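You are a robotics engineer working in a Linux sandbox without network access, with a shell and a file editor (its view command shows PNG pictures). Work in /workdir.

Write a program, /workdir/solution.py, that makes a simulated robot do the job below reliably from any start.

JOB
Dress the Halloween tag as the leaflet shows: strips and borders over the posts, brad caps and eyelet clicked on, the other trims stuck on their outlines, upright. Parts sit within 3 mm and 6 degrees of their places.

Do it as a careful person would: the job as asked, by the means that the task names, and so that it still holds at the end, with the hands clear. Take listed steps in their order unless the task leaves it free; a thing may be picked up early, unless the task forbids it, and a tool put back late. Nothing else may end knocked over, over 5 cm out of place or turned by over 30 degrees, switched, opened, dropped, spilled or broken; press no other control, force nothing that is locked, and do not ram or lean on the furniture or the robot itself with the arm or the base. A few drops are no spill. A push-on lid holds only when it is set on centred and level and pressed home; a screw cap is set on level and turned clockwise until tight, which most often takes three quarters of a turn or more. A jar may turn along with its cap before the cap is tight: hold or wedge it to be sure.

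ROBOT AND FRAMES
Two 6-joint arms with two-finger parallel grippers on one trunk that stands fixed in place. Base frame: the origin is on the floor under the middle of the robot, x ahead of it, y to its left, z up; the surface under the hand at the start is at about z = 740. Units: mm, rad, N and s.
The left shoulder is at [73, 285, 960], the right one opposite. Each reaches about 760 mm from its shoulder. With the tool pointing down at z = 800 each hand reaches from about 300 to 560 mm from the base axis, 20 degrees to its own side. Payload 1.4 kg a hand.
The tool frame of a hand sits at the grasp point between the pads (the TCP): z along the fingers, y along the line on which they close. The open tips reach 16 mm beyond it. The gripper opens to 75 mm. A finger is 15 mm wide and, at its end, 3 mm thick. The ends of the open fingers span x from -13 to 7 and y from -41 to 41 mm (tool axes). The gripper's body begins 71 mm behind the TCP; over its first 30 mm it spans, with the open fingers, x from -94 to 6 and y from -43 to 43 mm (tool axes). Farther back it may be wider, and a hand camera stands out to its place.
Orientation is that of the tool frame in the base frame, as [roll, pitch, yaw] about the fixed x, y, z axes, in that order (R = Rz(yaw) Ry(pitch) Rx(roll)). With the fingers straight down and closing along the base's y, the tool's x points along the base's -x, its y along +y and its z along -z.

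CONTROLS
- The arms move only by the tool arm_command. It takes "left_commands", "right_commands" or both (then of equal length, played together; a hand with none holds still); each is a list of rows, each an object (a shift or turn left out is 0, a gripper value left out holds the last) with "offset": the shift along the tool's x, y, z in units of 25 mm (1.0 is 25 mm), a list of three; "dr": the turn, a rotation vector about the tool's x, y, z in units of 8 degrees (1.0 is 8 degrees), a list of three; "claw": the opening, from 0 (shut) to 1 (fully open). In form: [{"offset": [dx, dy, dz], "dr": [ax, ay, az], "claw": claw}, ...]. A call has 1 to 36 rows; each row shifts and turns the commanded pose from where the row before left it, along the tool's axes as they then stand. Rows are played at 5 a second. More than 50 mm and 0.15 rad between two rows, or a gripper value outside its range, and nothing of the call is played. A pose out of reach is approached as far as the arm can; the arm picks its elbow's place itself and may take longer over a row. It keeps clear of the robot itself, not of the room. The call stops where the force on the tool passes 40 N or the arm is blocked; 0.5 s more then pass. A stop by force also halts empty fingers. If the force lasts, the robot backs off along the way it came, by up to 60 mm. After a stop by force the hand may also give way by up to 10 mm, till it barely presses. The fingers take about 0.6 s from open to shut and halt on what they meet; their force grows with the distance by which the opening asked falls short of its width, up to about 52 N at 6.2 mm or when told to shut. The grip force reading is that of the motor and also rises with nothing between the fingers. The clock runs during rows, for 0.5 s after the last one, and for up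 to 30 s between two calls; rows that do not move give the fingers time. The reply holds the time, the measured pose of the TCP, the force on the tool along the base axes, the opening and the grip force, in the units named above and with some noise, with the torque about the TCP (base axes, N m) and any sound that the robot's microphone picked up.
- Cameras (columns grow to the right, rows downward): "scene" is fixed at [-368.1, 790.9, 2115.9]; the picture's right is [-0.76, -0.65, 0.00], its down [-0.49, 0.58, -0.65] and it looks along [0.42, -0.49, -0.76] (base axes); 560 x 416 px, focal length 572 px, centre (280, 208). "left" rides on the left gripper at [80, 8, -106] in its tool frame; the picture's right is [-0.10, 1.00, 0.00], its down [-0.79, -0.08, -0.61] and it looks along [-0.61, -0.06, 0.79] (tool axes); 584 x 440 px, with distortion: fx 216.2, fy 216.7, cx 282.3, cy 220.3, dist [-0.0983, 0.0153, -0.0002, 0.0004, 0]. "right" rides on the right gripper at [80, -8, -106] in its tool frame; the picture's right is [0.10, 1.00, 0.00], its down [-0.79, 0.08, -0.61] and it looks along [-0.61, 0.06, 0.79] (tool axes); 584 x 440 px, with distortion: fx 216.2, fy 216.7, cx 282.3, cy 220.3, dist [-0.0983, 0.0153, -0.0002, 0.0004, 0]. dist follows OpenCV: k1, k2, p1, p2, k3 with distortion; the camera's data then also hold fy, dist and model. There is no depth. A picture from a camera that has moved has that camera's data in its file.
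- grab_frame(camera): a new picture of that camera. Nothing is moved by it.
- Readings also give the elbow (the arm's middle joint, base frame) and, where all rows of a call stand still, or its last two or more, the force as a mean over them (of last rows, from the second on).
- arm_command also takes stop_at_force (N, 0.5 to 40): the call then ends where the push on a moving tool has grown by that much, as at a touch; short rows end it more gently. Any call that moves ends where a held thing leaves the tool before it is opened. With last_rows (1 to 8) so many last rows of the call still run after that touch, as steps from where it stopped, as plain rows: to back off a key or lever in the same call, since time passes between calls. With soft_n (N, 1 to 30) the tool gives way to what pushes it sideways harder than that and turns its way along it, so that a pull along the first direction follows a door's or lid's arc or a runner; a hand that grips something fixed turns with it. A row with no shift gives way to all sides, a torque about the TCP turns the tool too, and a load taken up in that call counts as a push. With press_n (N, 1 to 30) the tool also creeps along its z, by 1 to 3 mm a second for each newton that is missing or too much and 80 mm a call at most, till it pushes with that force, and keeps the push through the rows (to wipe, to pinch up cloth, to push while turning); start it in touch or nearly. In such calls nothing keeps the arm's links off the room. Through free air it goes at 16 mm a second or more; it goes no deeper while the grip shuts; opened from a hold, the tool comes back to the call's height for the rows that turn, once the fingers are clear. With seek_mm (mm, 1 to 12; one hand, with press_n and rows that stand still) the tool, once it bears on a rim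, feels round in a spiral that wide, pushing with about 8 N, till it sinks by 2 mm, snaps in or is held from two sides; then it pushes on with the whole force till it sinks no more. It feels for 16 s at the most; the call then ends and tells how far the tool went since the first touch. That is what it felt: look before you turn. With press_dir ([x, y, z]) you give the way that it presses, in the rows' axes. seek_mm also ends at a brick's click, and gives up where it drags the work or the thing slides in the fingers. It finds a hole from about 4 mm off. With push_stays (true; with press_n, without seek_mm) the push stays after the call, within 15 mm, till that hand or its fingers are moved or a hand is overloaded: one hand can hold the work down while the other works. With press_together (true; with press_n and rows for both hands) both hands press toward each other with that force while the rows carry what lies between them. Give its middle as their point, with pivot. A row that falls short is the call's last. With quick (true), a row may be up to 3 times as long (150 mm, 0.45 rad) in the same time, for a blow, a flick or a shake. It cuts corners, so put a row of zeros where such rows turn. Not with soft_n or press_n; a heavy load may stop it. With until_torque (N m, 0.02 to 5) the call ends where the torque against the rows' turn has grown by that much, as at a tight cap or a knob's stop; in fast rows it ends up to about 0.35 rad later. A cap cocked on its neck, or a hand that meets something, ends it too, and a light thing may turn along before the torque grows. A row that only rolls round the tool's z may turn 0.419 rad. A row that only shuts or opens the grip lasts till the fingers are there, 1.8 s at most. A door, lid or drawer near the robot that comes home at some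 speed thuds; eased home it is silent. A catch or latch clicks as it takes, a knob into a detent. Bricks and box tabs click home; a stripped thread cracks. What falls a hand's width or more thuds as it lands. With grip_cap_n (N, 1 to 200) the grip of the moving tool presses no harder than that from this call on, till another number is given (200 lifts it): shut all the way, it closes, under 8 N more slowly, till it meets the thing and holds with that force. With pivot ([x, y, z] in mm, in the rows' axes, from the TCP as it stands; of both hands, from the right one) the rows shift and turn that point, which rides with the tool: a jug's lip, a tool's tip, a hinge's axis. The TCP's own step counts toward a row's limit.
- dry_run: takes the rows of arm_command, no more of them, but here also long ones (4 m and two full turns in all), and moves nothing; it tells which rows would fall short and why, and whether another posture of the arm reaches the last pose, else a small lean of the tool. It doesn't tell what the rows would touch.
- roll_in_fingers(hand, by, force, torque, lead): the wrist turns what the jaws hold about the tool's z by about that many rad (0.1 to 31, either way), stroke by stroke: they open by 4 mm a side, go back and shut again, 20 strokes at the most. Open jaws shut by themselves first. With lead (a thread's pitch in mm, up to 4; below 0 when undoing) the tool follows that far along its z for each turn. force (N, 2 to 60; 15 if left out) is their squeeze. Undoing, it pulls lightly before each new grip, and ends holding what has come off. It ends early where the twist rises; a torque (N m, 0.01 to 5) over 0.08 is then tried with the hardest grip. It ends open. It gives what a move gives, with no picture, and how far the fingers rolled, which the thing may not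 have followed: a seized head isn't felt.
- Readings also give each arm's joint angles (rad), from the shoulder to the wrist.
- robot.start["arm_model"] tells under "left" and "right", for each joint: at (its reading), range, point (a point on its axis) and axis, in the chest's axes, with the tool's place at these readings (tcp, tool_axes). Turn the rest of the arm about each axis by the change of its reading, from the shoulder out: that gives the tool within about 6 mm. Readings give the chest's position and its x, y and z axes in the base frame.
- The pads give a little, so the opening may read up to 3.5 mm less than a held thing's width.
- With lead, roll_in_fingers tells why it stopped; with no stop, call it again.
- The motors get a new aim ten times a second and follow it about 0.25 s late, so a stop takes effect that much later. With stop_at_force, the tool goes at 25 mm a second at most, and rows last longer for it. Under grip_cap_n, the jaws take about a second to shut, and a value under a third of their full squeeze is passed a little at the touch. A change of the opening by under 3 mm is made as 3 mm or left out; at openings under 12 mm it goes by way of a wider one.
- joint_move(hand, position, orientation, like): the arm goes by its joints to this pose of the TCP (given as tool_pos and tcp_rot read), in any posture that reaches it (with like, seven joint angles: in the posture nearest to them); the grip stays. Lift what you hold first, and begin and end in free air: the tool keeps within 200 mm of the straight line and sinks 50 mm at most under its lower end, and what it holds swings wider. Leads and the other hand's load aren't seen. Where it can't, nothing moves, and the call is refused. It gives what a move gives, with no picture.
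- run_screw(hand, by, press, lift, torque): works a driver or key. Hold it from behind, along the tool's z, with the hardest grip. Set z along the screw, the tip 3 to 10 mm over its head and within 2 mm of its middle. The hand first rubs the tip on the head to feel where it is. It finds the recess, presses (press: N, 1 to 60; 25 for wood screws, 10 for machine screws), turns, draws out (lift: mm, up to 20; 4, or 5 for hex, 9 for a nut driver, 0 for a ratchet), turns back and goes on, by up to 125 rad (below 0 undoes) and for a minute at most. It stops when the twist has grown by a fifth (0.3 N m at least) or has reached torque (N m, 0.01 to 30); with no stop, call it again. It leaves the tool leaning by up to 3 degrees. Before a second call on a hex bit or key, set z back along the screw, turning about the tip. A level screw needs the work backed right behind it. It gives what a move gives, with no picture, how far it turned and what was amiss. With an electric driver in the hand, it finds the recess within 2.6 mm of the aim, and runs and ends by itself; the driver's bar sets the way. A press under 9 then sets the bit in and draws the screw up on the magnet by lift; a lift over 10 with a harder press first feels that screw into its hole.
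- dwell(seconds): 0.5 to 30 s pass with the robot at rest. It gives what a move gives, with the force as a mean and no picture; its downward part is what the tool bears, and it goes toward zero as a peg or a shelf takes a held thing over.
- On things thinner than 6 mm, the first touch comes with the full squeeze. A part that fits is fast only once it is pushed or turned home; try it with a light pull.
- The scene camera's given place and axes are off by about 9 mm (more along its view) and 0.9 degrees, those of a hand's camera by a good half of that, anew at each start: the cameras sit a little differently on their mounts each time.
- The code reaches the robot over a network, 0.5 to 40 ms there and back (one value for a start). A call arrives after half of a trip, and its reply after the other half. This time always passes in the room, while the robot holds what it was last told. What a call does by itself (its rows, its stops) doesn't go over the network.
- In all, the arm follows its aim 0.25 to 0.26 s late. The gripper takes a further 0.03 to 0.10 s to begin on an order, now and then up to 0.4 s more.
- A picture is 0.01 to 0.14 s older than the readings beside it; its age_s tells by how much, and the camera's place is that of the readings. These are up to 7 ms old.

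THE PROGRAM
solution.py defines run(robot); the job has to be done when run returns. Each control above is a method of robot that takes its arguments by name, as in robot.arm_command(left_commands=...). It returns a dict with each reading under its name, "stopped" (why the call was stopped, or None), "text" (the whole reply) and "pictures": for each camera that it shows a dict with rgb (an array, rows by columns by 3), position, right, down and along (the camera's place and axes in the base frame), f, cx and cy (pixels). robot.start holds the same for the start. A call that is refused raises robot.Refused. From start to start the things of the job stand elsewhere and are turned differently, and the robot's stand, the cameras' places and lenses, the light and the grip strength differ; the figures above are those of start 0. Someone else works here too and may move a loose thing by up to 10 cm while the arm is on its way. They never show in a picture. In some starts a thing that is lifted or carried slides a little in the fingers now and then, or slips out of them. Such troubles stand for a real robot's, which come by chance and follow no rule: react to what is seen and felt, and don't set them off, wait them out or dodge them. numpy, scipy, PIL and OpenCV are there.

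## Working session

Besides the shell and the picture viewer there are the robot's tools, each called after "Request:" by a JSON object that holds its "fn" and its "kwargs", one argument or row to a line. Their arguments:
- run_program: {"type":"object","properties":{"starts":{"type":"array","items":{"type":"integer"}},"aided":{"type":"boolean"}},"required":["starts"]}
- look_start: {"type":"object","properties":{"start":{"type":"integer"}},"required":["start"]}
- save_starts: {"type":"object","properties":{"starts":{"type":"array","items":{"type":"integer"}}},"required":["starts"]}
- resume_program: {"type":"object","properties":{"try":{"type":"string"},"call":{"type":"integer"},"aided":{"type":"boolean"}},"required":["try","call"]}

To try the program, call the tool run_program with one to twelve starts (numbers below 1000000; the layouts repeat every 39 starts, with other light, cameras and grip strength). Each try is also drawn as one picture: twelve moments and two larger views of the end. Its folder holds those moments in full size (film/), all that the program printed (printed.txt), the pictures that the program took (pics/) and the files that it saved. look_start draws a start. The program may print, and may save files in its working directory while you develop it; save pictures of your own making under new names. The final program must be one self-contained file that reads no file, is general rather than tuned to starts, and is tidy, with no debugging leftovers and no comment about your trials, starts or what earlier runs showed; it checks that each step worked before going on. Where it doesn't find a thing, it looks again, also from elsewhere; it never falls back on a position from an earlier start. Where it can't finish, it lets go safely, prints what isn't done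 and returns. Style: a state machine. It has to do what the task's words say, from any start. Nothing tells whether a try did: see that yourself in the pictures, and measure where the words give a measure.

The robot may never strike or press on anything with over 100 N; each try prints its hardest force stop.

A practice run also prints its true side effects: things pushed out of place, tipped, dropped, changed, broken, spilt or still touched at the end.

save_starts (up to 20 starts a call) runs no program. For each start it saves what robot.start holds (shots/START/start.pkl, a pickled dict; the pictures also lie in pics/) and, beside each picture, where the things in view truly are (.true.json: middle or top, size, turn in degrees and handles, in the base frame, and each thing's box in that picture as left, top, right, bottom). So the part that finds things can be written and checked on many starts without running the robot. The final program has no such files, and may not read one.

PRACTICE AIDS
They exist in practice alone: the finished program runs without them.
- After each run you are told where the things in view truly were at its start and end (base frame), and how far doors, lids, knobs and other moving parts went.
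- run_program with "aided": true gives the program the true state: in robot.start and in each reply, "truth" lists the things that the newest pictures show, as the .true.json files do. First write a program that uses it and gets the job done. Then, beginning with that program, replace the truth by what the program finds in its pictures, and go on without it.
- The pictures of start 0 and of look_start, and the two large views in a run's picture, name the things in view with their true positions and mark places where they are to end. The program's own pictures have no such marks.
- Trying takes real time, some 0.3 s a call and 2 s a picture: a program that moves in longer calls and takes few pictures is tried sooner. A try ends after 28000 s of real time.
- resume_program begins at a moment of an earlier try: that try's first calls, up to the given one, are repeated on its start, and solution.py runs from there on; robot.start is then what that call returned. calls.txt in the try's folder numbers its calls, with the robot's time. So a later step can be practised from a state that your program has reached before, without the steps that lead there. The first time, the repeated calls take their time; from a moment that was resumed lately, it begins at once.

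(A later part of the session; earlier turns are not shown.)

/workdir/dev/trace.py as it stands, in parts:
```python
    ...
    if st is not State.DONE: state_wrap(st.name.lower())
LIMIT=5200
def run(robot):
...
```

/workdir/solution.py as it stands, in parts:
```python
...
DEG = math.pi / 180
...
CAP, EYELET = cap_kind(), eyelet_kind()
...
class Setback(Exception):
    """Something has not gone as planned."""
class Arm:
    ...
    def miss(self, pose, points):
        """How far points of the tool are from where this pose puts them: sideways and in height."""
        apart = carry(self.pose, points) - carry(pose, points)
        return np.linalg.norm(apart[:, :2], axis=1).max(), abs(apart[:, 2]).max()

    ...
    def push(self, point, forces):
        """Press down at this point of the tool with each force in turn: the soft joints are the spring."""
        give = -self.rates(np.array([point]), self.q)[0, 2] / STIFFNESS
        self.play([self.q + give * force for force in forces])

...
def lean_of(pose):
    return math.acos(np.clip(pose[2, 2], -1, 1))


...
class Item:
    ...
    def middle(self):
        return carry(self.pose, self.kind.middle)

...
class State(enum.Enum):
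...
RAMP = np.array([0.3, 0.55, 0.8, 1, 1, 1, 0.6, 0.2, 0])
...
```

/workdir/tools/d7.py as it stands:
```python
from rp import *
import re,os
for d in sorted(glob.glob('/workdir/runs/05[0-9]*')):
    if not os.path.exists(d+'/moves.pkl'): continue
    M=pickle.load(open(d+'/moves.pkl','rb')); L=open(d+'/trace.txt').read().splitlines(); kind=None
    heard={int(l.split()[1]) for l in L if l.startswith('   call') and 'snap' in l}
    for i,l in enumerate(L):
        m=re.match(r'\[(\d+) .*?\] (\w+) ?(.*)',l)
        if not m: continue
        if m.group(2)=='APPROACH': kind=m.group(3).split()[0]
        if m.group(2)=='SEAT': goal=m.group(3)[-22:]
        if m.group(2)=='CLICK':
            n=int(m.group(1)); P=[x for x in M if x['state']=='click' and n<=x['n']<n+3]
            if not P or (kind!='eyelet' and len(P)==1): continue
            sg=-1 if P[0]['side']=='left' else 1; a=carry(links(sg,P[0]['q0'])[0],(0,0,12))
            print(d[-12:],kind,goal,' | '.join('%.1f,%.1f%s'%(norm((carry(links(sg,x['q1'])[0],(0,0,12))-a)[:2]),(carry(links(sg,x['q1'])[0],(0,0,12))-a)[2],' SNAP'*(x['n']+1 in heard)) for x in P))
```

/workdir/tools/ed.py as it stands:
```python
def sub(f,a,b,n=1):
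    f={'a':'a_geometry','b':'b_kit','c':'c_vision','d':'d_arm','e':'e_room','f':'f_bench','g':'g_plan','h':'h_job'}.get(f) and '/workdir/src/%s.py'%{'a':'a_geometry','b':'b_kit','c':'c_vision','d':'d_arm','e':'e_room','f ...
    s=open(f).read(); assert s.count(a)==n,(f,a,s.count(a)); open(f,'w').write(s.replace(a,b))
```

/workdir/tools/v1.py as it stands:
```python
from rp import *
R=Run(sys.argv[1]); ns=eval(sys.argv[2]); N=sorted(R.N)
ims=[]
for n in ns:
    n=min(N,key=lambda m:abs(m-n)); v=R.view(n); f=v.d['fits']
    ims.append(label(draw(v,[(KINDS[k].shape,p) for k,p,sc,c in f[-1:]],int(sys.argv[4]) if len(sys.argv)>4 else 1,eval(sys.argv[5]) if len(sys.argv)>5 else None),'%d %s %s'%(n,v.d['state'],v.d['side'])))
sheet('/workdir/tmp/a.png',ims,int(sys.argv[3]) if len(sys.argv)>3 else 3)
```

```bash
cd /workdir/tools && python d7.py 2>&1 | cut -c1-150; sed -n 150,190p ../src/b_kit.py
```

```text
050_start549 eyelet  0.3] -45/50/0 open 25 2.4,-2.9 SNAP
050_start550 eyelet  1.8] -45/51/0 open 25 1.0,-2.8 SNAP
050_start555 eyelet  -0.1] 45/49/0 open 25 2.9,-3.3 SNAP
050_start558 eyelet  0.9] -45/49/1 open 25 1.7,-1.3 | 0.8,-3.9 SNAP
050_start562 eyelet   0.5] 0/48/-1 open 29 0.4,-1.5 | 0.1,-2.7
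050_start566 eyelet  0.7] -45/50/0 open 25 1.3,-2.0 SNAP
050_start571 eyelet  -0.1] 45/49/0 open 25 2.7,-2.1 SNAP
050_start588 eyelet  0.1] -45/49/2 open 25 1.5,-2.7 SNAP
050_start589 eyelet  1.9] -45/53/1 open 29 1.9,0.6 | 4.6,-7.4
050_start594 eyelet  -0. ] 45/50/0 open 25 1.9,-3.0 SNAP
050_start601 eyelet   1.9] 45/51/1 open 29 1.1,-2.9 SNAP
050_start610 eyelet   1.6] 45/52/0 open 29 1.3,-0.8 SNAP
def bat_kind():
    outline = mirrored(6, 2.7, 3.3, 3, 3.3, 6, 5.5, 9, -0.5, 17.5, -1, 12.7, -4.5, 10.2, -3.3, 7.3, -5.7, 4.2, -6.1, 0)
    shape = Shape(rim=[edge(outline, 7, DARK, 1.2)], contrast=0.25, foot=2.5)
    return Kind("bat", shape, outline, 7, [(0, 0, 0, 12), (0, 0, 90, 35)])


def label_kind(name, face, tint, grips, hue=None):
    outline = face * (np.ptp(face, axis=0) + 1.8) / np.ptp(face, axis=0)
    return Kind(name, Shape([edge(face, 7, tint, 1.5)], contrast=0.25), outline, 7, grips, hue)


def rosette_kind(name, tint, hue):
    shape = Shape([edge(ring(4.55), 12, CREAM, 1.2, room=6)], solids=[Solid(lathe((11.6, 3), (11.6, 10.5)), tint)])
    return Kind(name, shape, ring(11.6), 13, hue=hue, wall=(3, 11), tips=3.5,
                bodies=[Solid(lathe((8.5, 0), (11.6, 3), (11.6, 10.5), (4.5, 13)))])


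def cap_kind():
    body = Solid(lathe((7.8, 0), (7.8, 7.5), (6.3, 10.1), (3.5, 11.5), (0.1, 12)), GOLD)
    shape = Shape(beneath=[edge(ring(2.9), 0, DARK, 1.2, room=4)], solids=[body])
    return Kind("brad cap", shape, ring(8), 12, hue=GOLD_HUE, bodies=[body], wall=(0, 9), tips=2.5, squeeze=30)


def eyelet_kind():
    solids = [Solid(lathe((8.8, 0), (8.8, 8)), GOLD), Solid(lathe((3.3, -4.5), (4.3, -3.3), (4.3, 0)), GOLD),
              Solid(lathe((2.6, 8.5), (9.3, 25)), GREY)]
    bodies = [*solids[:2], Solid(lathe((2.6, 8.5), (8.4, 25)))]
    return Kind("eyelet", Shape(solids=solids), ring(9), 8, hue=GOLD_HUE, bodies=bodies, tips=0.8, squeeze=25,
                anchors=np.array([-4.5 * EZ]))


STRIP, BONES, PUMPKINS, CAT, BAT = strip_kind(), bone_kind(), pumpkin_kind(), cat_kind(), bat_kind()
POISON = label_kind("poison label", PLAQUE, LIGHT, [(0, 0, 0, 30), (0, 0, 90, 36)])
VENOM = label_kind("venom label", BOTTLE, np.array([0, 1.0, 0]), [(0, 4, 0, 25), (0, 0, 90, 37)], GREEN_HUE)
ROSETTES = [rosette_kind("orange rosette", ORANGE, ORANGE_HUE), rosette_kind("purple rosette", PURPLE, PURPLE_HUE),
            rosette_kind("green rosette", GREEN, GREEN_HUE)]
CAP, EYELET = cap_kind(), eyelet_kind()
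TWO_FACED = (STRIP, BONES, POISON)      # these look much the same when turned half round

# The hand, in the tool's frame, with y counted from a finger's inner face.
TIP, TIP_HALF_WIDTH = 14.8, 7.0
```

```bash
cd /workdir/tools && python v1.py 050_start562 "[257,259,268,284]" 2 3 "(200,150)" && echo ok
```

```text
ok
```

View /workdir/tmp/a.png

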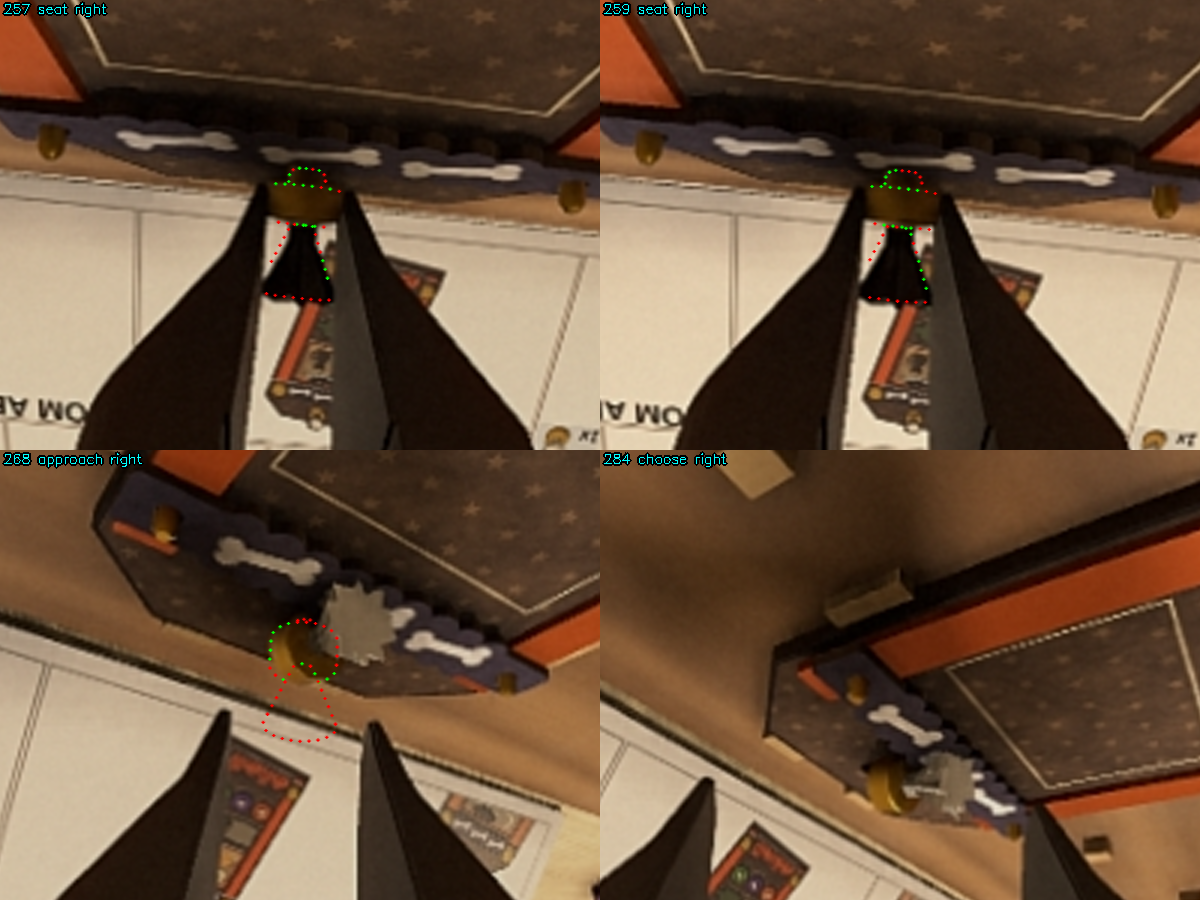

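```bash
cd /workdir && cp -r src tmp/src_bak8 && cat > tmp/e.py <<'EOF'
from ed import sub
sub('h','''        with contextlib.suppress(Setback):      # after a stop the part is let go where it stands, lest it lift the tag
            for force in (24, 28, 32) if self.item.kind is EYELET else (19, 23, 27):
                if not arm.snapped and arm.miss(start, middle[None])[0] < 2.5:
                    arm.push(middle, RAMP * force)
        return State.RELEASE
''','''        with contextlib.suppress(Setback):      # a push may end in a stop and yet have done its work
            for force in (24, 28, 32) if self.item.kind is EYELET else (19, 23, 27):
                if not arm.snapped and arm.miss(start, middle[None])[0] < 2.5:
                    arm.push(middle, RAMP * force)
        if not arm.snapped and lean_of(self.goal) > 3 * DEG:
            raise Setback(f"the {self.item.kind.name} has not clicked, and might topple if it were let go")
        return State.RELEASE
''')
EOF
PYTHONPATH=tools python tmp/e.py && sed -i 's/^LIMIT=5200/LIMIT=4500/' dev/trace.py && cat src/*.py dev/trace.py > solution.py && python -c "import ast;ast.parse(open('solution.py').read())"
```

```text
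(no output)
```

Request:
{"fn": "run_program", "kwargs": {
  "starts": [624,625,627,630,631,633,639,643,654,658,660,662]
}}

```text
start 624: the program ran to its end; ended at 693 s after 535 calls; force stops 0; side effects: none; picture: runs/051_start624/film.png
truly, at the start (base frame, mm): glitter strip middle [390.0, 90.0, 757.0], turned -90.0 degrees; glitter strip middle [390.0, -120.0, 757.0], turned -90.0 degrees; pumpkin border middle [490.0, 215.0, 757.0], turned -90.0 degrees; bone border middle [425.0, 215.0, 757.0], turned -90.0 degrees; cat picture middle [350.0, 215.0, 759.0], turned -90.0 degrees; poison label middle [485.0, -205.0, 760.0], turned -90.0 degrees; venom label middle [485.0, -285.0, 760.0], turned -90.0 degrees; paper rosette middle [383.0, -196.0, 755.0], turned -39.0 degrees; paper rosette middle [352.0, -312.0, 755.0], turned -60.0 degrees; paper rosette middle [395.0, -284.0, 755.0], turned -73.0 degrees; chipboard bat middle [266.0, 215.0, 760.0], turned -90.0 degrees; brad cap middle [284.0, -222.0, 754.0], turned 178.0 degrees; brad cap middle [287.0, -164.0, 754.0], turned 36.0 degrees; brad cap middle [333.0, -174.0, 754.0], turned 35.0 degrees; brad cap middle [313.0, -414.0, 746.0], turned 134.0 degrees; tufted eyelet middle [256.0, -314.0, 757.0], turned -168.0 degrees
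truly, at the end (base frame, mm): glitter strip middle [377.0, 35.0, 754.0], turned -90.0 degrees; glitter strip middle [378.0, -65.0, 754.0], turned -90.0 degrees; pumpkin border middle [290.0, -15.0, 757.0], turned -90.0 degrees; bone border middle [465.0, -15.0, 757.0], turned -90.0 degrees; cat picture middle [423.0, -15.0, 755.0], turned -90.0 degrees; poison label middle [369.0, 5.0, 756.0], turned -90.0 degrees; venom label middle [369.0, -35.0, 756.0], turned -90.0 degrees; paper rosette middle [331.0, 13.0, 760.0], turned 6.0 degrees; paper rosette middle [330.0, -15.0, 760.0], turned 0.0 degrees; paper rosette middle [330.0, -44.0, 760.0], turned 32.0 degrees; chipboard bat middle [439.0, -25.0, 761.0], turned -91.0 degrees; brad cap middle [289.0, 35.0, 765.0], turned -137.0 degrees; brad cap middle [465.0, -65.0, 765.0], turned 77.0 degrees; brad cap middle [465.0, 35.0, 765.0], turned 65.0 degrees; brad cap middle [289.0, -65.0, 765.0], turned -166.0 degrees; tufted eyelet middle [493.0, -15.0, 764.0], turned -150.0 degrees
The tag is dressed.
calls 535 sim 693 real 1010 cpu 24 tries [1, 1, 1, 1, 1, 1, 1, 1, 1, 1, 1, 1, 1, 1, 1, 2]

start 625: the program ran to its end; ended at 1152 s after 875 calls; force stops 0; side effects: none; picture: runs/051_start625/film.png
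truly, at the start (base frame, mm): glitter strip middle [490.0, 90.0, 757.0], turned -90.0 degrees; glitter strip middle [490.0, -120.0, 757.0], turned -90.0 degrees; pumpkin border middle [590.0, 215.0, 757.0], turned -90.0 degrees; bone border middle [525.0, 215.0, 757.0], turned -90.0 degrees; cat picture middle [450.0, 215.0, 759.0], turned -90.0 degrees; poison label middle [585.0, -205.0, 760.0], turned -90.0 degrees; venom label middle [585.0, -285.0, 760.0], turned -90.0 degrees; paper rosette middle [461.0, -214.0, 755.0], turned -107.0 degrees; paper rosette middle [510.0, -245.0, 763.0], turned -90.0 degrees; paper rosette middle [469.0, -293.0, 755.0], turned -46.0 degrees; chipboard bat middle [366.0, 215.0, 760.0], turned -90.0 degrees; brad cap middle [398.0, -302.0, 754.0], turned -24.0 degrees; brad cap middle [403.0, -247.0, 754.0], turned -5.0 degrees; brad cap middle [352.0, -143.0, 754.0], turned -141.0 degrees; brad cap middle [287.0, -314.0, 746.0], turned -93.0 degrees; tufted eyelet middle [339.0, -43.0, 757.0], turned -45.0 degrees
truly, at the end (base frame, mm): glitter strip middle [476.0, 34.0, 754.0], turned -90.0 degrees; glitter strip middle [477.0, -66.0, 754.0], turned -90.0 degrees; pumpkin border middle [389.0, -17.0, 757.0], turned -90.0 degrees; bone border middle [564.0, -16.0, 757.0], turned -90.0 degrees; cat picture middle [521.0, -16.0, 755.0], turned -90.0 degrees; poison label middle [469.0, 5.0, 756.0], turned -91.0 degrees; venom label middle [469.0, -36.0, 756.0], turned -90.0 degrees; paper rosette middle [430.0, 12.0, 760.0], turned -17.0 degrees; paper rosette middle [430.0, -17.0, 760.0], turned -30.0 degrees; paper rosette middle [429.0, -44.0, 760.0], turned 14.0 degrees; chipboard bat middle [538.0, -26.0, 761.0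], turned -90.0 degrees; brad cap middle [389.0, 34.0, 765.0], turned 68.0 degrees; brad cap middle [565.0, -66.0, 765.0], turned 15.0 degrees; brad cap middle [565.0, 34.0, 765.0], turned -105.0 degrees; brad cap middle [389.0, -66.0, 765.0], turned -63.0 degrees; tufted eyelet middle [557.0, -162.0, 757.0], turned -5.0 degrees
The bat is not right; taking it again.
No bat is in reach; looking again.
The bat is not where it was.
DEV skip bat
Setback in click: the eyelet has not clicked, and might topple if it were let go x3
DEV skip eyelet
The tag is dressed.
calls 875 sim 1152 real 2210 cpu 44 tries [1, 1, 1, 1, 1, 1, 1, 1, 1, 1, 1, 1, 1, 1]

start 627: the program ran to its end; ended at 947 s after 738 calls; force stops 0; side effects: tg purple is still touched; picture: runs/051_start627/film.png
truly, at the start (base frame, mm): glitter strip middle [540.0, 240.0, 757.0], turned -90.0 degrees; glitter strip middle [540.0, 30.0, 757.0], turned -90.0 degrees; pumpkin border middle [640.0, 365.0, 757.0], turned -90.0 degrees; bone border middle [575.0, 365.0, 757.0], turned -90.0 degrees; cat picture middle [500.0, 365.0, 759.0], turned -90.0 degrees; poison label middle [635.0, -55.0, 760.0], turned -90.0 degrees; venom label middle [635.0, -135.0, 760.0], turned -90.0 degrees; paper rosette middle [520.0, -65.0, 755.0], turned -158.0 degrees; paper rosette middle [579.0, -96.0, 757.0], turned 47.0 degrees; paper rosette middle [517.0, -144.0, 755.0], turned 57.0 degrees; chipboard bat middle [416.0, 365.0, 760.0], turned -90.0 degrees; brad cap middle [501.0, -259.0, 746.0], turned 69.0 degrees; brad cap middle [372.0, -86.0, 754.0], turned -112.0 degrees; brad cap middle [420.0, -292.0, 746.0], turned -156.0 degrees; brad cap middle [345.0, -172.0, 746.0],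 turned -175.0 degrees; tufted eyelet middle [370.0, 32.0, 757.0], turned -3.0 degrees
truly, at the end (base frame, mm): glitter strip middle [528.0, 185.0, 754.0], turned -90.0 degrees; glitter strip middle [527.0, 86.0, 754.0], turned -90.0 degrees; pumpkin border middle [440.0, 136.0, 757.0], turned -90.0 degrees; bone border middle [615.0, 135.0, 757.0], turned -90.0 degrees; cat picture middle [571.0, 136.0, 755.0], turned -90.0 degrees; poison label middle [519.0, 156.0, 756.0], turned -90.0 degrees; venom label middle [519.0, 115.0, 756.0], turned -90.0 degrees; paper rosette middle [480.0, 164.0, 760.0], turned -172.0 degrees; paper rosette middle [479.0, 138.0, 779.0], turned 104.0 degrees; paper rosette middle [517.0, -144.0, 755.0], turned 57.0 degrees; chipboard bat middle [587.0, 125.0, 762.0], turned -90.0 degrees; brad cap middle [616.0, 86.0, 765.0], turned 100.0 degrees; brad cap middle [616.0, 186.0, 765.0], turned -67.0 degrees; brad cap middle [440.0, 86.0, 765.0], turned -113.0 degrees; brad cap middle [440.0, 186.0, 765.0], turned -9.0 degrees; tufted eyelet middle [370.0, 30.0, 757.0], turned -85.0 degrees
TIMEOUT
Setback in press: the fingertips have not met the purple rosette
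The purple rosette is not where it was.
calls 738 sim 947 real 4507 cpu 30 tries [1, 1, 1, 2, 1, 1, 1, 1, 1, 1, 2, 2, 1, 3, 0, 0]

start 630: the program ran to its end; ended at 1136 s after 841 calls; force stops 1, the hardest at 40 N; side effects: none; picture: runs/051_start630/film.png
truly, at the start (base frame, mm): glitter strip middle [440.0, 140.0, 757.0], turned -90.0 degrees; glitter strip middle [440.0, -70.0, 757.0], turned -90.0 degrees; pumpkin border middle [540.0, 265.0, 757.0], turned -90.0 degrees; bone border middle [475.0, 265.0, 757.0], turned -90.0 degrees; cat picture middle [400.0, 265.0, 759.0], turned -90.0 degrees; poison label middle [535.0, -155.0, 760.0], turned -90.0 degrees; venom label middle [535.0, -235.0, 760.0], turned -90.0 degrees; paper rosette middle [416.0, -146.0, 755.0], turned 29.0 degrees; paper rosette middle [460.0, -195.0, 763.0], turned -90.0 degrees; paper rosette middle [460.0, -255.0, 763.0], turned -90.0 degrees; chipboard bat middle [316.0, 265.0, 760.0], turned -90.0 degrees; brad cap middle [380.0, -411.0, 746.0], turned 30.0 degrees; brad cap middle [506.0, -350.0, 746.0], turned -165.0 degrees; brad cap middle [339.0, -338.0, 746.0], turned -137.0 degrees; brad cap middle [232.0, -156.0, 746.0], turned 135.0 degrees; tufted eyelet middle [292.0, -362.0, 749.0], turned 169.0 degrees
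truly, at the end (base frame, mm): glitter strip middle [428.0, 86.0, 758.0], turned -90.0 degrees; glitter strip middle [428.0, -14.0, 755.0], turned -89.0 degrees; pumpkin border middle [340.0, 35.0, 759.0], turned -89.0 degrees; bone border middle [516.0, 36.0, 759.0], turned -89.0 degrees; cat picture middle [472.0, 36.0, 757.0], turned -90.0 degrees; poison label middle [419.0, 57.0, 759.0], turned -89.0 degrees; venom label middle [420.0, 16.0, 758.0], turned -89.0 degrees; paper rosette middle [381.0, 62.0, 763.0], turned 135.0 degrees; paper rosette middle [381.0, 35.0, 762.0], turned 1.0 degrees; paper rosette middle [381.0, 7.0, 761.0], turned -14.0 degrees; chipboard bat middle [489.0, 26.0, 763.0], turned -89.0 degrees; brad cap middle [341.0, -15.0, 765.0], turned 90.0 degrees; brad cap middle [517.0, -14.0, 765.0], turned -122.0 degrees; brad cap middle [340.0, 85.0, 769.0], turned 16.0 degrees; brad cap middle [516.0, 86.0, 769.0], turned 177.0 degrees; tufted eyelet middle [333.0, 134.0, 757.0], turned -92.0 degrees
Setback in carry: stopped in row 22 (right hand): the held thing left the tool; the commanded pose is now the measured one
Setback in click: the eyelet has not clicked, and might topple if it were let go x4
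DEV skip eyelet
The tag is dressed.
calls 841 sim 1136 real 2252 cpu 38 tries [1, 1, 1, 1, 1, 1, 1, 1, 1, 1, 1, 1, 1, 1, 1]

start 631: the program ran to its end; ended at 984 s after 750 calls; force stops 0; side effects: none; picture: runs/051_start631/film.png
truly, at the start (base frame, mm): glitter strip middle [490.0, 90.0, 757.0], turned -90.0 degrees; glitter strip middle [490.0, -120.0, 757.0], turned -90.0 degrees; pumpkin border middle [590.0, 215.0, 757.0], turned -90.0 degrees; bone border middle [525.0, 215.0, 757.0], turned -90.0 degrees; cat picture middle [450.0, 215.0, 759.0], turned -90.0 degrees; poison label middle [585.0, -205.0, 760.0], turned -90.0 degrees; venom label middle [585.0, -285.0, 760.0], turned -90.0 degrees; paper rosette middle [519.0, -159.0, 755.0], turned -84.0 degrees; paper rosette middle [452.0, -284.0, 755.0], turned -41.0 degrees; paper rosette middle [526.0, -261.0, 757.0], turned -12.0 degrees; chipboard bat middle [366.0, 215.0, 760.0], turned -90.0 degrees; brad cap middle [622.0, -293.0, 754.0], turned 163.0 degrees; brad cap middle [445.0, -178.0, 754.0], turned 37.0 degrees; brad cap middle [560.0, -368.0, 746.0], turned -157.0 degrees; brad cap middle [628.0, -367.0, 746.0], turned 141.0 degrees; tufted eyelet middle [335.0, -70.0, 757.0], turned 52.0 degrees
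truly, at the end (base frame, mm): glitter strip middle [478.0, 35.0, 754.0], turned -90.0 degrees; glitter strip middle [478.0, -65.0, 754.0], turned -90.0 degrees; pumpkin border middle [390.0, -15.0, 757.0], turned -90.0 degrees; bone border middle [566.0, -15.0, 757.0], turned -90.0 degrees; cat picture middle [523.0, -15.0, 755.0], turned -90.0 degrees; poison label middle [470.0, 6.0, 756.0], turned -89.0 degrees; venom label middle [469.0, -36.0, 756.0], turned -90.0 degrees; paper rosette middle [431.0, 13.0, 760.0], turned -68.0 degrees; paper rosette middle [430.0, -15.0, 760.0], turned 33.0 degrees; paper rosette middle [430.0, -44.0, 760.0], turned 105.0 degrees; chipboard bat middle [538.0, -24.0, 761.0], turned -90.0 degrees; brad cap middle [566.0, -65.0, 765.0], turned -169.0 degrees; brad cap middle [566.0, 35.0, 765.0], turned 51.0 degrees; brad cap middle [390.0, 35.0, 765.0], turned -98.0 degrees; brad cap middle [390.0, -65.0, 765.0], turned 171.0 degrees; tufted eyelet middle [594.0, -15.0, 764.0], turned 120.0 degrees
The tag is dressed.
calls 750 sim 984 real 2627 cpu 35 tries [1, 1, 1, 1, 1, 1, 3, 1, 2, 1, 1, 1, 1, 1, 1, 2]

start 633: the program ran to its end; ended at 1390 s after 1010 calls; force stops 0; side effects: none; picture: runs/051_start633/film.png
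truly, at the start (base frame, mm): glitter strip middle [540.0, 90.0, 757.0], turned -90.0 degrees; glitter strip middle [540.0, -120.0, 757.0], turned -90.0 degrees; pumpkin border middle [640.0, 215.0, 757.0], turned -90.0 degrees; bone border middle [575.0, 215.0, 757.0], turned -90.0 degrees; cat picture middle [500.0, 215.0, 759.0], turned -90.0 degrees; poison label middle [635.0, -205.0, 760.0], turned -90.0 degrees; venom label middle [635.0, -285.0, 760.0], turned -90.0 degrees; paper rosette middle [513.0, -145.0, 755.0], turned 108.0 degrees; paper rosette middle [503.0, -274.0, 755.0], turned -174.0 degrees; paper rosette middle [560.0, -305.0, 763.0], turned -90.0 degrees; chipboard bat middle [416.0, 215.0, 760.0], turned -90.0 degrees; brad cap middle [428.0, -155.0, 754.0], turned -143.0 degrees; brad cap middle [330.0, 96.0, 746.0], turned 16.0 degrees; brad cap middle [337.0, -209.0, 746.0], turned 75.0 degrees; brad cap middle [365.0, -391.0, 746.0], turned 88.0 degrees; tufted eyelet middle [376.0, -18.0, 757.0], turned -90.0 degrees
truly, at the end (base frame, mm): glitter strip middle [527.0, 35.0, 754.0], turned -90.0 degrees; glitter strip middle [527.0, -65.0, 754.0], turned -90.0 degrees; pumpkin border middle [439.0, -15.0, 757.0], turned -90.0 degrees; bone border middle [615.0, -15.0, 757.0], turned -90.0 degrees; cat picture middle [571.0, -17.0, 755.0], turned -90.0 degrees; poison label middle [518.0, 5.0, 757.0], turned -90.0 degrees; venom label middle [518.0, -36.0, 756.0], turned -90.0 degrees; paper rosette middle [480.0, 12.0, 760.0], turned 123.0 degrees; paper rosette middle [480.0, -15.0, 760.0], turned 126.0 degrees; paper rosette middle [480.0, -43.0, 760.0], turned -15.0 degrees; chipboard bat middle [429.0, 210.0, 751.0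], turned -56.0 degrees; brad cap middle [615.0, 34.0, 765.0], turned -135.0 degrees; brad cap middle [439.0, 35.0, 765.0], turned 76.0 degrees; brad cap middle [615.0, -66.0, 765.0], turned 75.0 degrees; brad cap middle [439.0, -65.0, 765.0], turned 136.0 degrees; tufted eyelet middle [643.0, -16.0, 764.0], turned -166.0 degrees
Setback in grip: the fingers have not closed on the pumpkin border
Setback in grip: stopped in row 3 (left hand): the held thing left the tool; the commanded pose is now the measured one
No bat is in reach; looking again.
Setback in grip: the fingers have not closed on the bat
DEV skip bat
Setback in carry: the poison label sits badly in the fingers
Setback in click: the eyelet has not clicked, and might topple if it were let go x4
The tag is dressed.
calls 1010 sim 1390 real 3912 cpu 62 tries [1, 1, 1, 4, 1, 1, 1, 1, 2, 3, 2, 1, 1, 1, 6]

start 639: the program ran to its end; ended at 975 s after 803 calls; force stops 0; side effects: none; picture: runs/051_start639/film.png
truly, at the start (base frame, mm): glitter strip middle [390.0, 140.0, 757.0], turned -90.0 degrees; glitter strip middle [390.0, -70.0, 757.0], turned -90.0 degrees; pumpkin border middle [490.0, 265.0, 757.0], turned -90.0 degrees; bone border middle [425.0, 265.0, 757.0], turned -90.0 degrees; cat picture middle [350.0, 265.0, 759.0], turned -90.0 degrees; poison label middle [485.0, -155.0, 760.0], turned -90.0 degrees; venom label middle [485.0, -235.0, 760.0], turned -90.0 degrees; paper rosette middle [374.0, -178.0, 755.0], turned -80.0 degrees; paper rosette middle [415.0, -235.0, 757.0], turned 88.0 degrees; paper rosette middle [363.0, -236.0, 755.0], turned 70.0 degrees; chipboard bat middle [266.0, 265.0, 760.0], turned -90.0 degrees; brad cap middle [296.0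, -190.0, 754.0], turned 127.0 degrees; brad cap middle [413.0, -290.0, 754.0], turned 164.0 degrees; brad cap middle [228.0, 62.0, 754.0], turned 43.0 degrees; brad cap middle [240.0, -103.0, 754.0], turned -49.0 degrees; tufted eyelet middle [198.0, -106.0, 749.0], turned -168.0 degrees
truly, at the end (base frame, mm): glitter strip middle [378.0, 85.0, 754.0], turned -90.0 degrees; glitter strip middle [379.0, -15.0, 754.0], turned -90.0 degrees; pumpkin border middle [291.0, 35.0, 757.0], turned -90.0 degrees; bone border middle [467.0, 36.0, 757.0], turned -90.0 degrees; cat picture middle [423.0, 36.0, 755.0], turned -90.0 degrees; poison label middle [371.0, 57.0, 756.0], turned -90.0 degrees; venom label middle [371.0, 15.0, 756.0], turned -91.0 degrees; paper rosette middle [332.0, 65.0, 760.0], turned 9.0 degrees; paper rosette middle [332.0, 35.0, 760.0], turned 55.0 degrees; paper rosette middle [332.0, 9.0, 760.0], turned 144.0 degrees; chipboard bat middle [439.0, 27.0, 761.0], turned -90.0 degrees; brad cap middle [290.0, 86.0, 765.0], turned 101.0 degrees; brad cap middle [291.0, -14.0, 765.0], turned -152.0 degrees; brad cap middle [466.0, 86.0, 765.0], turned 74.0 degrees; brad cap middle [467.0, -14.0, 765.0], turned -117.0 degrees; tufted eyelet middle [495.0, 36.0, 764.0], turned -91.0 degrees
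Setback in grip: stopped in row 5 (left hand): the held thing left the tool; the commanded pose is now the measured one
No eyelet is in sight; looking again.
The tag is dressed.
calls 803 sim 975 real 2094 cpu 29 tries [1, 1, 1, 1, 1, 2, 1, 1, 1, 1, 1, 1, 1, 1, 1, 8]

start 643: the program ran to its end; ended at 883 s after 676 calls; force stops 0; side effects: none; picture: runs/051_start643/film.png
truly, at the start (base frame, mm): glitter strip middle [390.0, 90.0, 757.0], turned -90.0 degrees; glitter strip middle [390.0, -120.0, 757.0], turned -90.0 degrees; pumpkin border middle [490.0, 215.0, 757.0], turned -90.0 degrees; bone border middle [425.0, 215.0, 757.0], turned -90.0 degrees; cat picture middle [350.0, 215.0, 759.0], turned -90.0 degrees; poison label middle [485.0, -205.0, 760.0], turned -90.0 degrees; venom label middle [485.0, -285.0, 760.0], turned -90.0 degrees; paper rosette middle [383.0, -163.0, 755.0], turned 2.0 degrees; paper rosette middle [392.0, -251.0, 758.0], turned -130.0 degrees; paper rosette middle [410.0, -305.0, 763.0], turned -90.0 degrees; chipboard bat middle [266.0, 215.0, 760.0], turned -90.0 degrees; brad cap middle [217.0, 51.0, 754.0], turned -148.0 degrees; brad cap middle [217.0, -190.0, 754.0], turned -90.0 degrees; brad cap middle [318.0, -328.0, 754.0], turned 179.0 degrees; brad cap middle [254.0, -116.0, 754.0], turned -41.0 degrees; tufted eyelet middle [528.0, -296.0, 757.0], turned 162.0 degrees
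truly, at the end (base frame, mm): glitter strip middle [379.0, 34.0, 754.0], turned -90.0 degrees; glitter strip middle [378.0, -66.0, 754.0], turned -90.0 degrees; pumpkin border middle [291.0, -16.0, 757.0], turned -90.0 degrees; bone border middle [467.0, -15.0, 757.0], turned -90.0 degrees; cat picture middle [424.0, -15.0, 755.0], turned -90.0 degrees; poison label middle [370.0, 6.0, 756.0], turned -90.0 degrees; venom label middle [371.0, -36.0, 757.0], turned -91.0 degrees; paper rosette middle [331.0, 12.0, 760.0], turned 31.0 degrees; paper rosette middle [331.0, -16.0, 760.0], turned -75.0 degrees; paper rosette middle [331.0, -44.0, 760.0], turned -30.0 degrees; chipboard bat middle [439.0, -25.0, 761.0], turned -90.0 degrees; brad cap middle [466.0, 35.0, 765.0], turned -73.0 degrees; brad cap middle [290.0, 34.0, 765.0], turned -59.0 degrees; brad cap middle [291.0, -66.0, 765.0], turned -136.0 degrees; brad cap middle [467.0, -65.0, 765.0], turned 7.0 degrees; tufted eyelet middle [495.0, -15.0, 764.0], turned 121.0 degrees
Setback in carry: stopped in row 18 (right hand): the held thing left the tool; the commanded pose is now the measured one
Setback in click: the eyelet has not clicked, and might topple if it were let go
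The tag is dressed.
calls 676 sim 883 real 2057 cpu 26 tries [1, 1, 1, 1, 1, 1, 1, 1, 1, 1, 1, 1, 1, 1, 2, 3]

start 654: the program ran to its end; ended at 905 s after 684 calls; force stops 0; side effects: none; picture: runs/051_start654/film.png
truly, at the start (base frame, mm): glitter strip middle [490.0, 140.0, 757.0], turned -90.0 degrees; glitter strip middle [490.0, -70.0, 757.0], turned -90.0 degrees; pumpkin border middle [590.0, 265.0, 757.0], turned -90.0 degrees; bone border middle [525.0, 265.0, 757.0], turned -90.0 degrees; cat picture middle [450.0, 265.0, 759.0], turned -90.0 degrees; poison label middle [585.0, -155.0, 760.0], turned -90.0 degrees; venom label middle [585.0, -235.0, 760.0], turned -90.0 degrees; paper rosette middle [462.0, -129.0, 755.0], turned 125.0 degrees; paper rosette middle [451.0, -202.0, 755.0], turned 50.0 degrees; paper rosette middle [487.0, -252.0, 755.0], turned -171.0 degrees; chipboard bat middle [366.0, 265.0, 760.0], turned -90.0 degrees; brad cap middle [410.0, -174.0, 754.0], turned -22.0 degrees; brad cap middle [549.0, -247.0, 754.0], turned 73.0 degrees; brad cap middle [336.0, 105.0, 754.0], turned -126.0 degrees; brad cap middle [301.0, -223.0, 746.0], turned -72.0 degrees; tufted eyelet middle [302.0, -289.0, 754.0], turned 149.0 degrees
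truly, at the end (base frame, mm): glitter strip middle [477.0, 85.0, 754.0], turned -90.0 degrees; glitter strip middle [478.0, -15.0, 754.0], turned -90.0 degrees; pumpkin border middle [390.0, 35.0, 757.0], turned -90.0 degrees; bone border middle [566.0, 36.0, 757.0], turned -90.0 degrees; cat picture middle [522.0, 36.0, 755.0], turned -90.0 degrees; poison label middle [470.0, 55.0, 756.0], turned -90.0 degrees; venom label middle [468.0, 14.0, 756.0], turned -90.0 degrees; paper rosette middle [430.0, 63.0, 760.0], turned 140.0 degrees; paper rosette middle [431.0, 35.0, 760.0], turned -10.0 degrees; paper rosette middle [430.0, 6.0, 760.0], turned -65.0 degrees; chipboard bat middle [537.0, 26.0, 761.0], turned -90.0 degrees; brad cap middle [566.0, -15.0, 765.0], turned 22.0 degrees; brad cap middle [390.0, -15.0, 765.0], turned 105.0 degrees; brad cap middle [565.0, 85.0, 765.0], turned -113.0 degrees; brad cap middle [389.0, 85.0, 765.0], turned 77.0 degrees; tufted eyelet middle [594.0, 36.0, 764.0], turned -120.0 degrees
No bat is in reach; looking again.
Setback in grip: the fingers have not closed on the poison label
The tag is dressed.
calls 684 sim 905 real 1755 cpu 31 tries [1, 1, 1, 1, 1, 1, 1, 1, 1, 9, 2, 1, 1, 1, 1, 3]

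start 658: the program ran to its end; ended at 773 s after 591 calls; force stops 0; side effects: none; picture: runs/051_start658/film.png
truly, at the start (base frame, mm): glitter strip middle [440.0, 140.0, 757.0], turned -90.0 degrees; glitter strip middle [440.0, -70.0, 757.0], turned -90.0 degrees; pumpkin border middle [540.0, 265.0, 757.0], turned -90.0 degrees; bone border middle [475.0, 265.0, 757.0], turned -90.0 degrees; cat picture middle [400.0, 265.0, 759.0], turned -90.0 degrees; poison label middle [535.0, -155.0, 760.0], turned -90.0 degrees; venom label middle [535.0, -235.0, 760.0], turned -90.0 degrees; paper rosette middle [457.0, -88.0, 758.0], turned -113.0 degrees; paper rosette middle [408.0, -242.0, 755.0], turned -93.0 degrees; paper rosette middle [422.0, -196.0, 755.0], turned 153.0 degrees; chipboard bat middle [316.0, 265.0, 760.0], turned -90.0 degrees; brad cap middle [316.0, 127.0, 754.0], turned 167.0 degrees; brad cap middle [311.0, -367.0, 746.0], turned 109.0 degrees; brad cap middle [332.0, -129.0, 754.0], turned -174.0 degrees; brad cap middle [530.0, -314.0, 746.0], turned 47.0 degrees; tufted eyelet middle [605.0, -252.0, 749.0], turned 6.0 degrees
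truly, at the end (base frame, mm): glitter strip middle [428.0, 85.0, 754.0], turned -90.0 degrees; glitter strip middle [429.0, -15.0, 754.0], turned -90.0 degrees; pumpkin border middle [341.0, 35.0, 757.0], turned -90.0 degrees; bone border middle [516.0, 36.0, 757.0], turned -90.0 degrees; cat picture middle [473.0, 36.0, 755.0], turned -90.0 degrees; poison label middle [420.0, 56.0, 756.0], turned -90.0 degrees; venom label middle [420.0, 15.0, 756.0], turned -88.0 degrees; paper rosette middle [380.0, 63.0, 760.0], turned -60.0 degrees; paper rosette middle [381.0, 35.0, 760.0], turned -48.0 degrees; paper rosette middle [381.0, 7.0, 760.0], turned -132.0 degrees; chipboard bat middle [488.0, 26.0, 761.0], turned -89.0 degrees; brad cap middle [516.0, 86.0, 765.0], turned 169.0 degrees; brad cap middle [341.0, -15.0, 765.0], turned 169.0 degrees; brad cap middle [517.0, -14.0, 765.0], turned -171.0 degrees; brad cap middle [340.0, 85.0, 765.0], turned 108.0 degrees; tufted eyelet middle [544.0, 36.0, 764.0], turned -120.0 degrees
The orange rosette is not where it was.
The tag is dressed.
calls 591 sim 773 real 1557 cpu 24 tries [1, 1, 1, 1, 1, 1, 1, 1, 1, 1, 1, 1, 2, 1, 1, 2]

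start 660: the program ran to its end; ended at 1007 s after 759 calls; force stops 0; side effects: none; picture: runs/051_start660/film.png
truly, at the start (base frame, mm): glitter strip middle [440.0, 240.0, 757.0], turned -90.0 degrees; glitter strip middle [440.0, 30.0, 757.0], turned -90.0 degrees; pumpkin border middle [540.0, 365.0, 757.0], turned -90.0 degrees; bone border middle [475.0, 365.0, 757.0], turned -90.0 degrees; cat picture middle [400.0, 365.0, 759.0], turned -90.0 degrees; poison label middle [535.0, -55.0, 760.0], turned -90.0 degrees; venom label middle [535.0, -135.0, 760.0], turned -90.0 degrees; paper rosette middle [448.0, 2.0, 755.0], turned -116.0 degrees; paper rosette middle [460.0, -95.0, 763.0], turned -90.0 degrees; paper rosette middle [407.0, -118.0, 755.0], turned -60.0 degrees; chipboard bat middle [316.0, 365.0, 760.0], turned -90.0 degrees; brad cap middle [259.0, -219.0, 746.0], turned -83.0 degrees; brad cap middle [337.0, -127.0, 754.0], turned -72.0 degrees; brad cap middle [233.0, 185.0, 746.0], turned -107.0 degrees; brad cap middle [342.0, -78.0, 754.0], turned 60.0 degrees; tufted eyelet middle [498.0, -9.0, 757.0], turned -45.0 degrees
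truly, at the end (base frame, mm): glitter strip middle [428.0, 185.0, 754.0], turned -90.0 degrees; glitter strip middle [428.0, 85.0, 754.0], turned -90.0 degrees; pumpkin border middle [340.0, 135.0, 757.0], turned -90.0 degrees; bone border middle [515.0, 134.0, 757.0], turned -90.0 degrees; cat picture middle [473.0, 135.0, 755.0], turned -90.0 degrees; poison label middle [421.0, 156.0, 757.0], turned -90.0 degrees; venom label middle [420.0, 115.0, 756.0], turned -91.0 degrees; paper rosette middle [380.0, 163.0, 760.0], turned -102.0 degrees; paper rosette middle [380.0, 136.0, 760.0], turned -106.0 degrees; paper rosette middle [380.0, 108.0, 760.0], turned -45.0 degrees; chipboard bat middle [488.0, 126.0, 761.0], turned -90.0 degrees; brad cap middle [340.0, 85.0, 765.0], turned 3.0 degrees; brad cap middle [340.0, 185.0, 765.0], turned -143.0 degrees; brad cap middle [516.0, 85.0, 765.0], turned 88.0 degrees; tufted eyelet middle [544.0, 135.0, 764.0], turned -151.0 degrees; tag project board middle [425.0, 135.0, 748.0], turned -90.0 degrees
Setback in grip: stopped in row 5 (left hand): the held thing left the tool; the commanded pose is now the measured one
The tag is dressed.
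calls 759 sim 1006 real 2226 cpu 41 tries [1, 1, 1, 1, 1, 1, 1, 8, 1, 1, 1, 1, 1, 1, 1, 2]

start 662: the program ran to its end; ended at 748 s after 568 calls; force stops 0; side effects: none; picture: runs/051_start662/film.png
truly, at the start (base frame, mm): glitter strip middle [440.0, 190.0, 757.0], turned -90.0 degrees; glitter strip middle [440.0, -20.0, 757.0], turned -90.0 degrees; pumpkin border middle [540.0, 315.0, 757.0], turned -90.0 degrees; bone border middle [475.0, 315.0, 757.0], turned -90.0 degrees; cat picture middle [400.0, 315.0, 759.0], turned -90.0 degrees; poison label middle [535.0, -105.0, 760.0], turned -90.0 degrees; venom label middle [535.0, -185.0, 760.0], turned -90.0 degrees; paper rosette middle [404.0, -99.0, 755.0], turned -122.0 degrees; paper rosette middle [460.0, -145.0, 763.0], turned -90.0 degrees; paper rosette middle [430.0, -200.0, 755.0], turned 171.0 degrees; chipboard bat middle [316.0, 315.0, 760.0], turned -90.0 degrees; brad cap middle [246.0, -57.0, 746.0], turned 103.0 degrees; brad cap middle [290.0, -85.0, 754.0], turned 37.0 degrees; brad cap middle [580.0, -211.0, 754.0], turned -158.0 degrees; brad cap middle [287.0, -169.0, 754.0], turned 6.0 degrees; tufted eyelet middle [277.0, 106.0, 757.0], turned -33.0 degrees
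truly, at the end (base frame, mm): glitter strip middle [428.0, 135.0, 754.0], turned -90.0 degrees; glitter strip middle [428.0, 35.0, 754.0], turned -90.0 degrees; pumpkin border middle [340.0, 86.0, 757.0], turned -91.0 degrees; bone border middle [516.0, 84.0, 757.0], turned -90.0 degrees; cat picture middle [473.0, 85.0, 755.0], turned -90.0 degrees; poison label middle [420.0, 106.0, 756.0], turned -90.0 degrees; venom label middle [419.0, 64.0, 756.0], turned -90.0 degrees; paper rosette middle [382.0, 114.0, 760.0], turned -92.0 degrees; paper rosette middle [381.0, 86.0, 760.0], turned -30.0 degrees; paper rosette middle [381.0, 57.0, 760.0], turned -129.0 degrees; chipboard bat middle [488.0, 75.0, 761.0], turned -91.0 degrees; brad cap middle [340.0, 136.0, 765.0], turned 73.0 degrees; brad cap middle [516.0, 134.0, 765.0], turned 176.0 degrees; brad cap middle [516.0, 34.0, 765.0], turned -141.0 degrees; brad cap middle [340.0, 36.0, 765.0], turned 22.0 degrees; tufted eyelet middle [544.0, 84.0, 764.0], turned -91.0 degrees
The eyelet is not where it was.
The tag is dressed.
calls 568 sim 748 real 1251 cpu 23 tries [1, 1, 1, 1, 1, 1, 1, 1, 1, 1, 1, 1, 1, 1, 1, 2]
```

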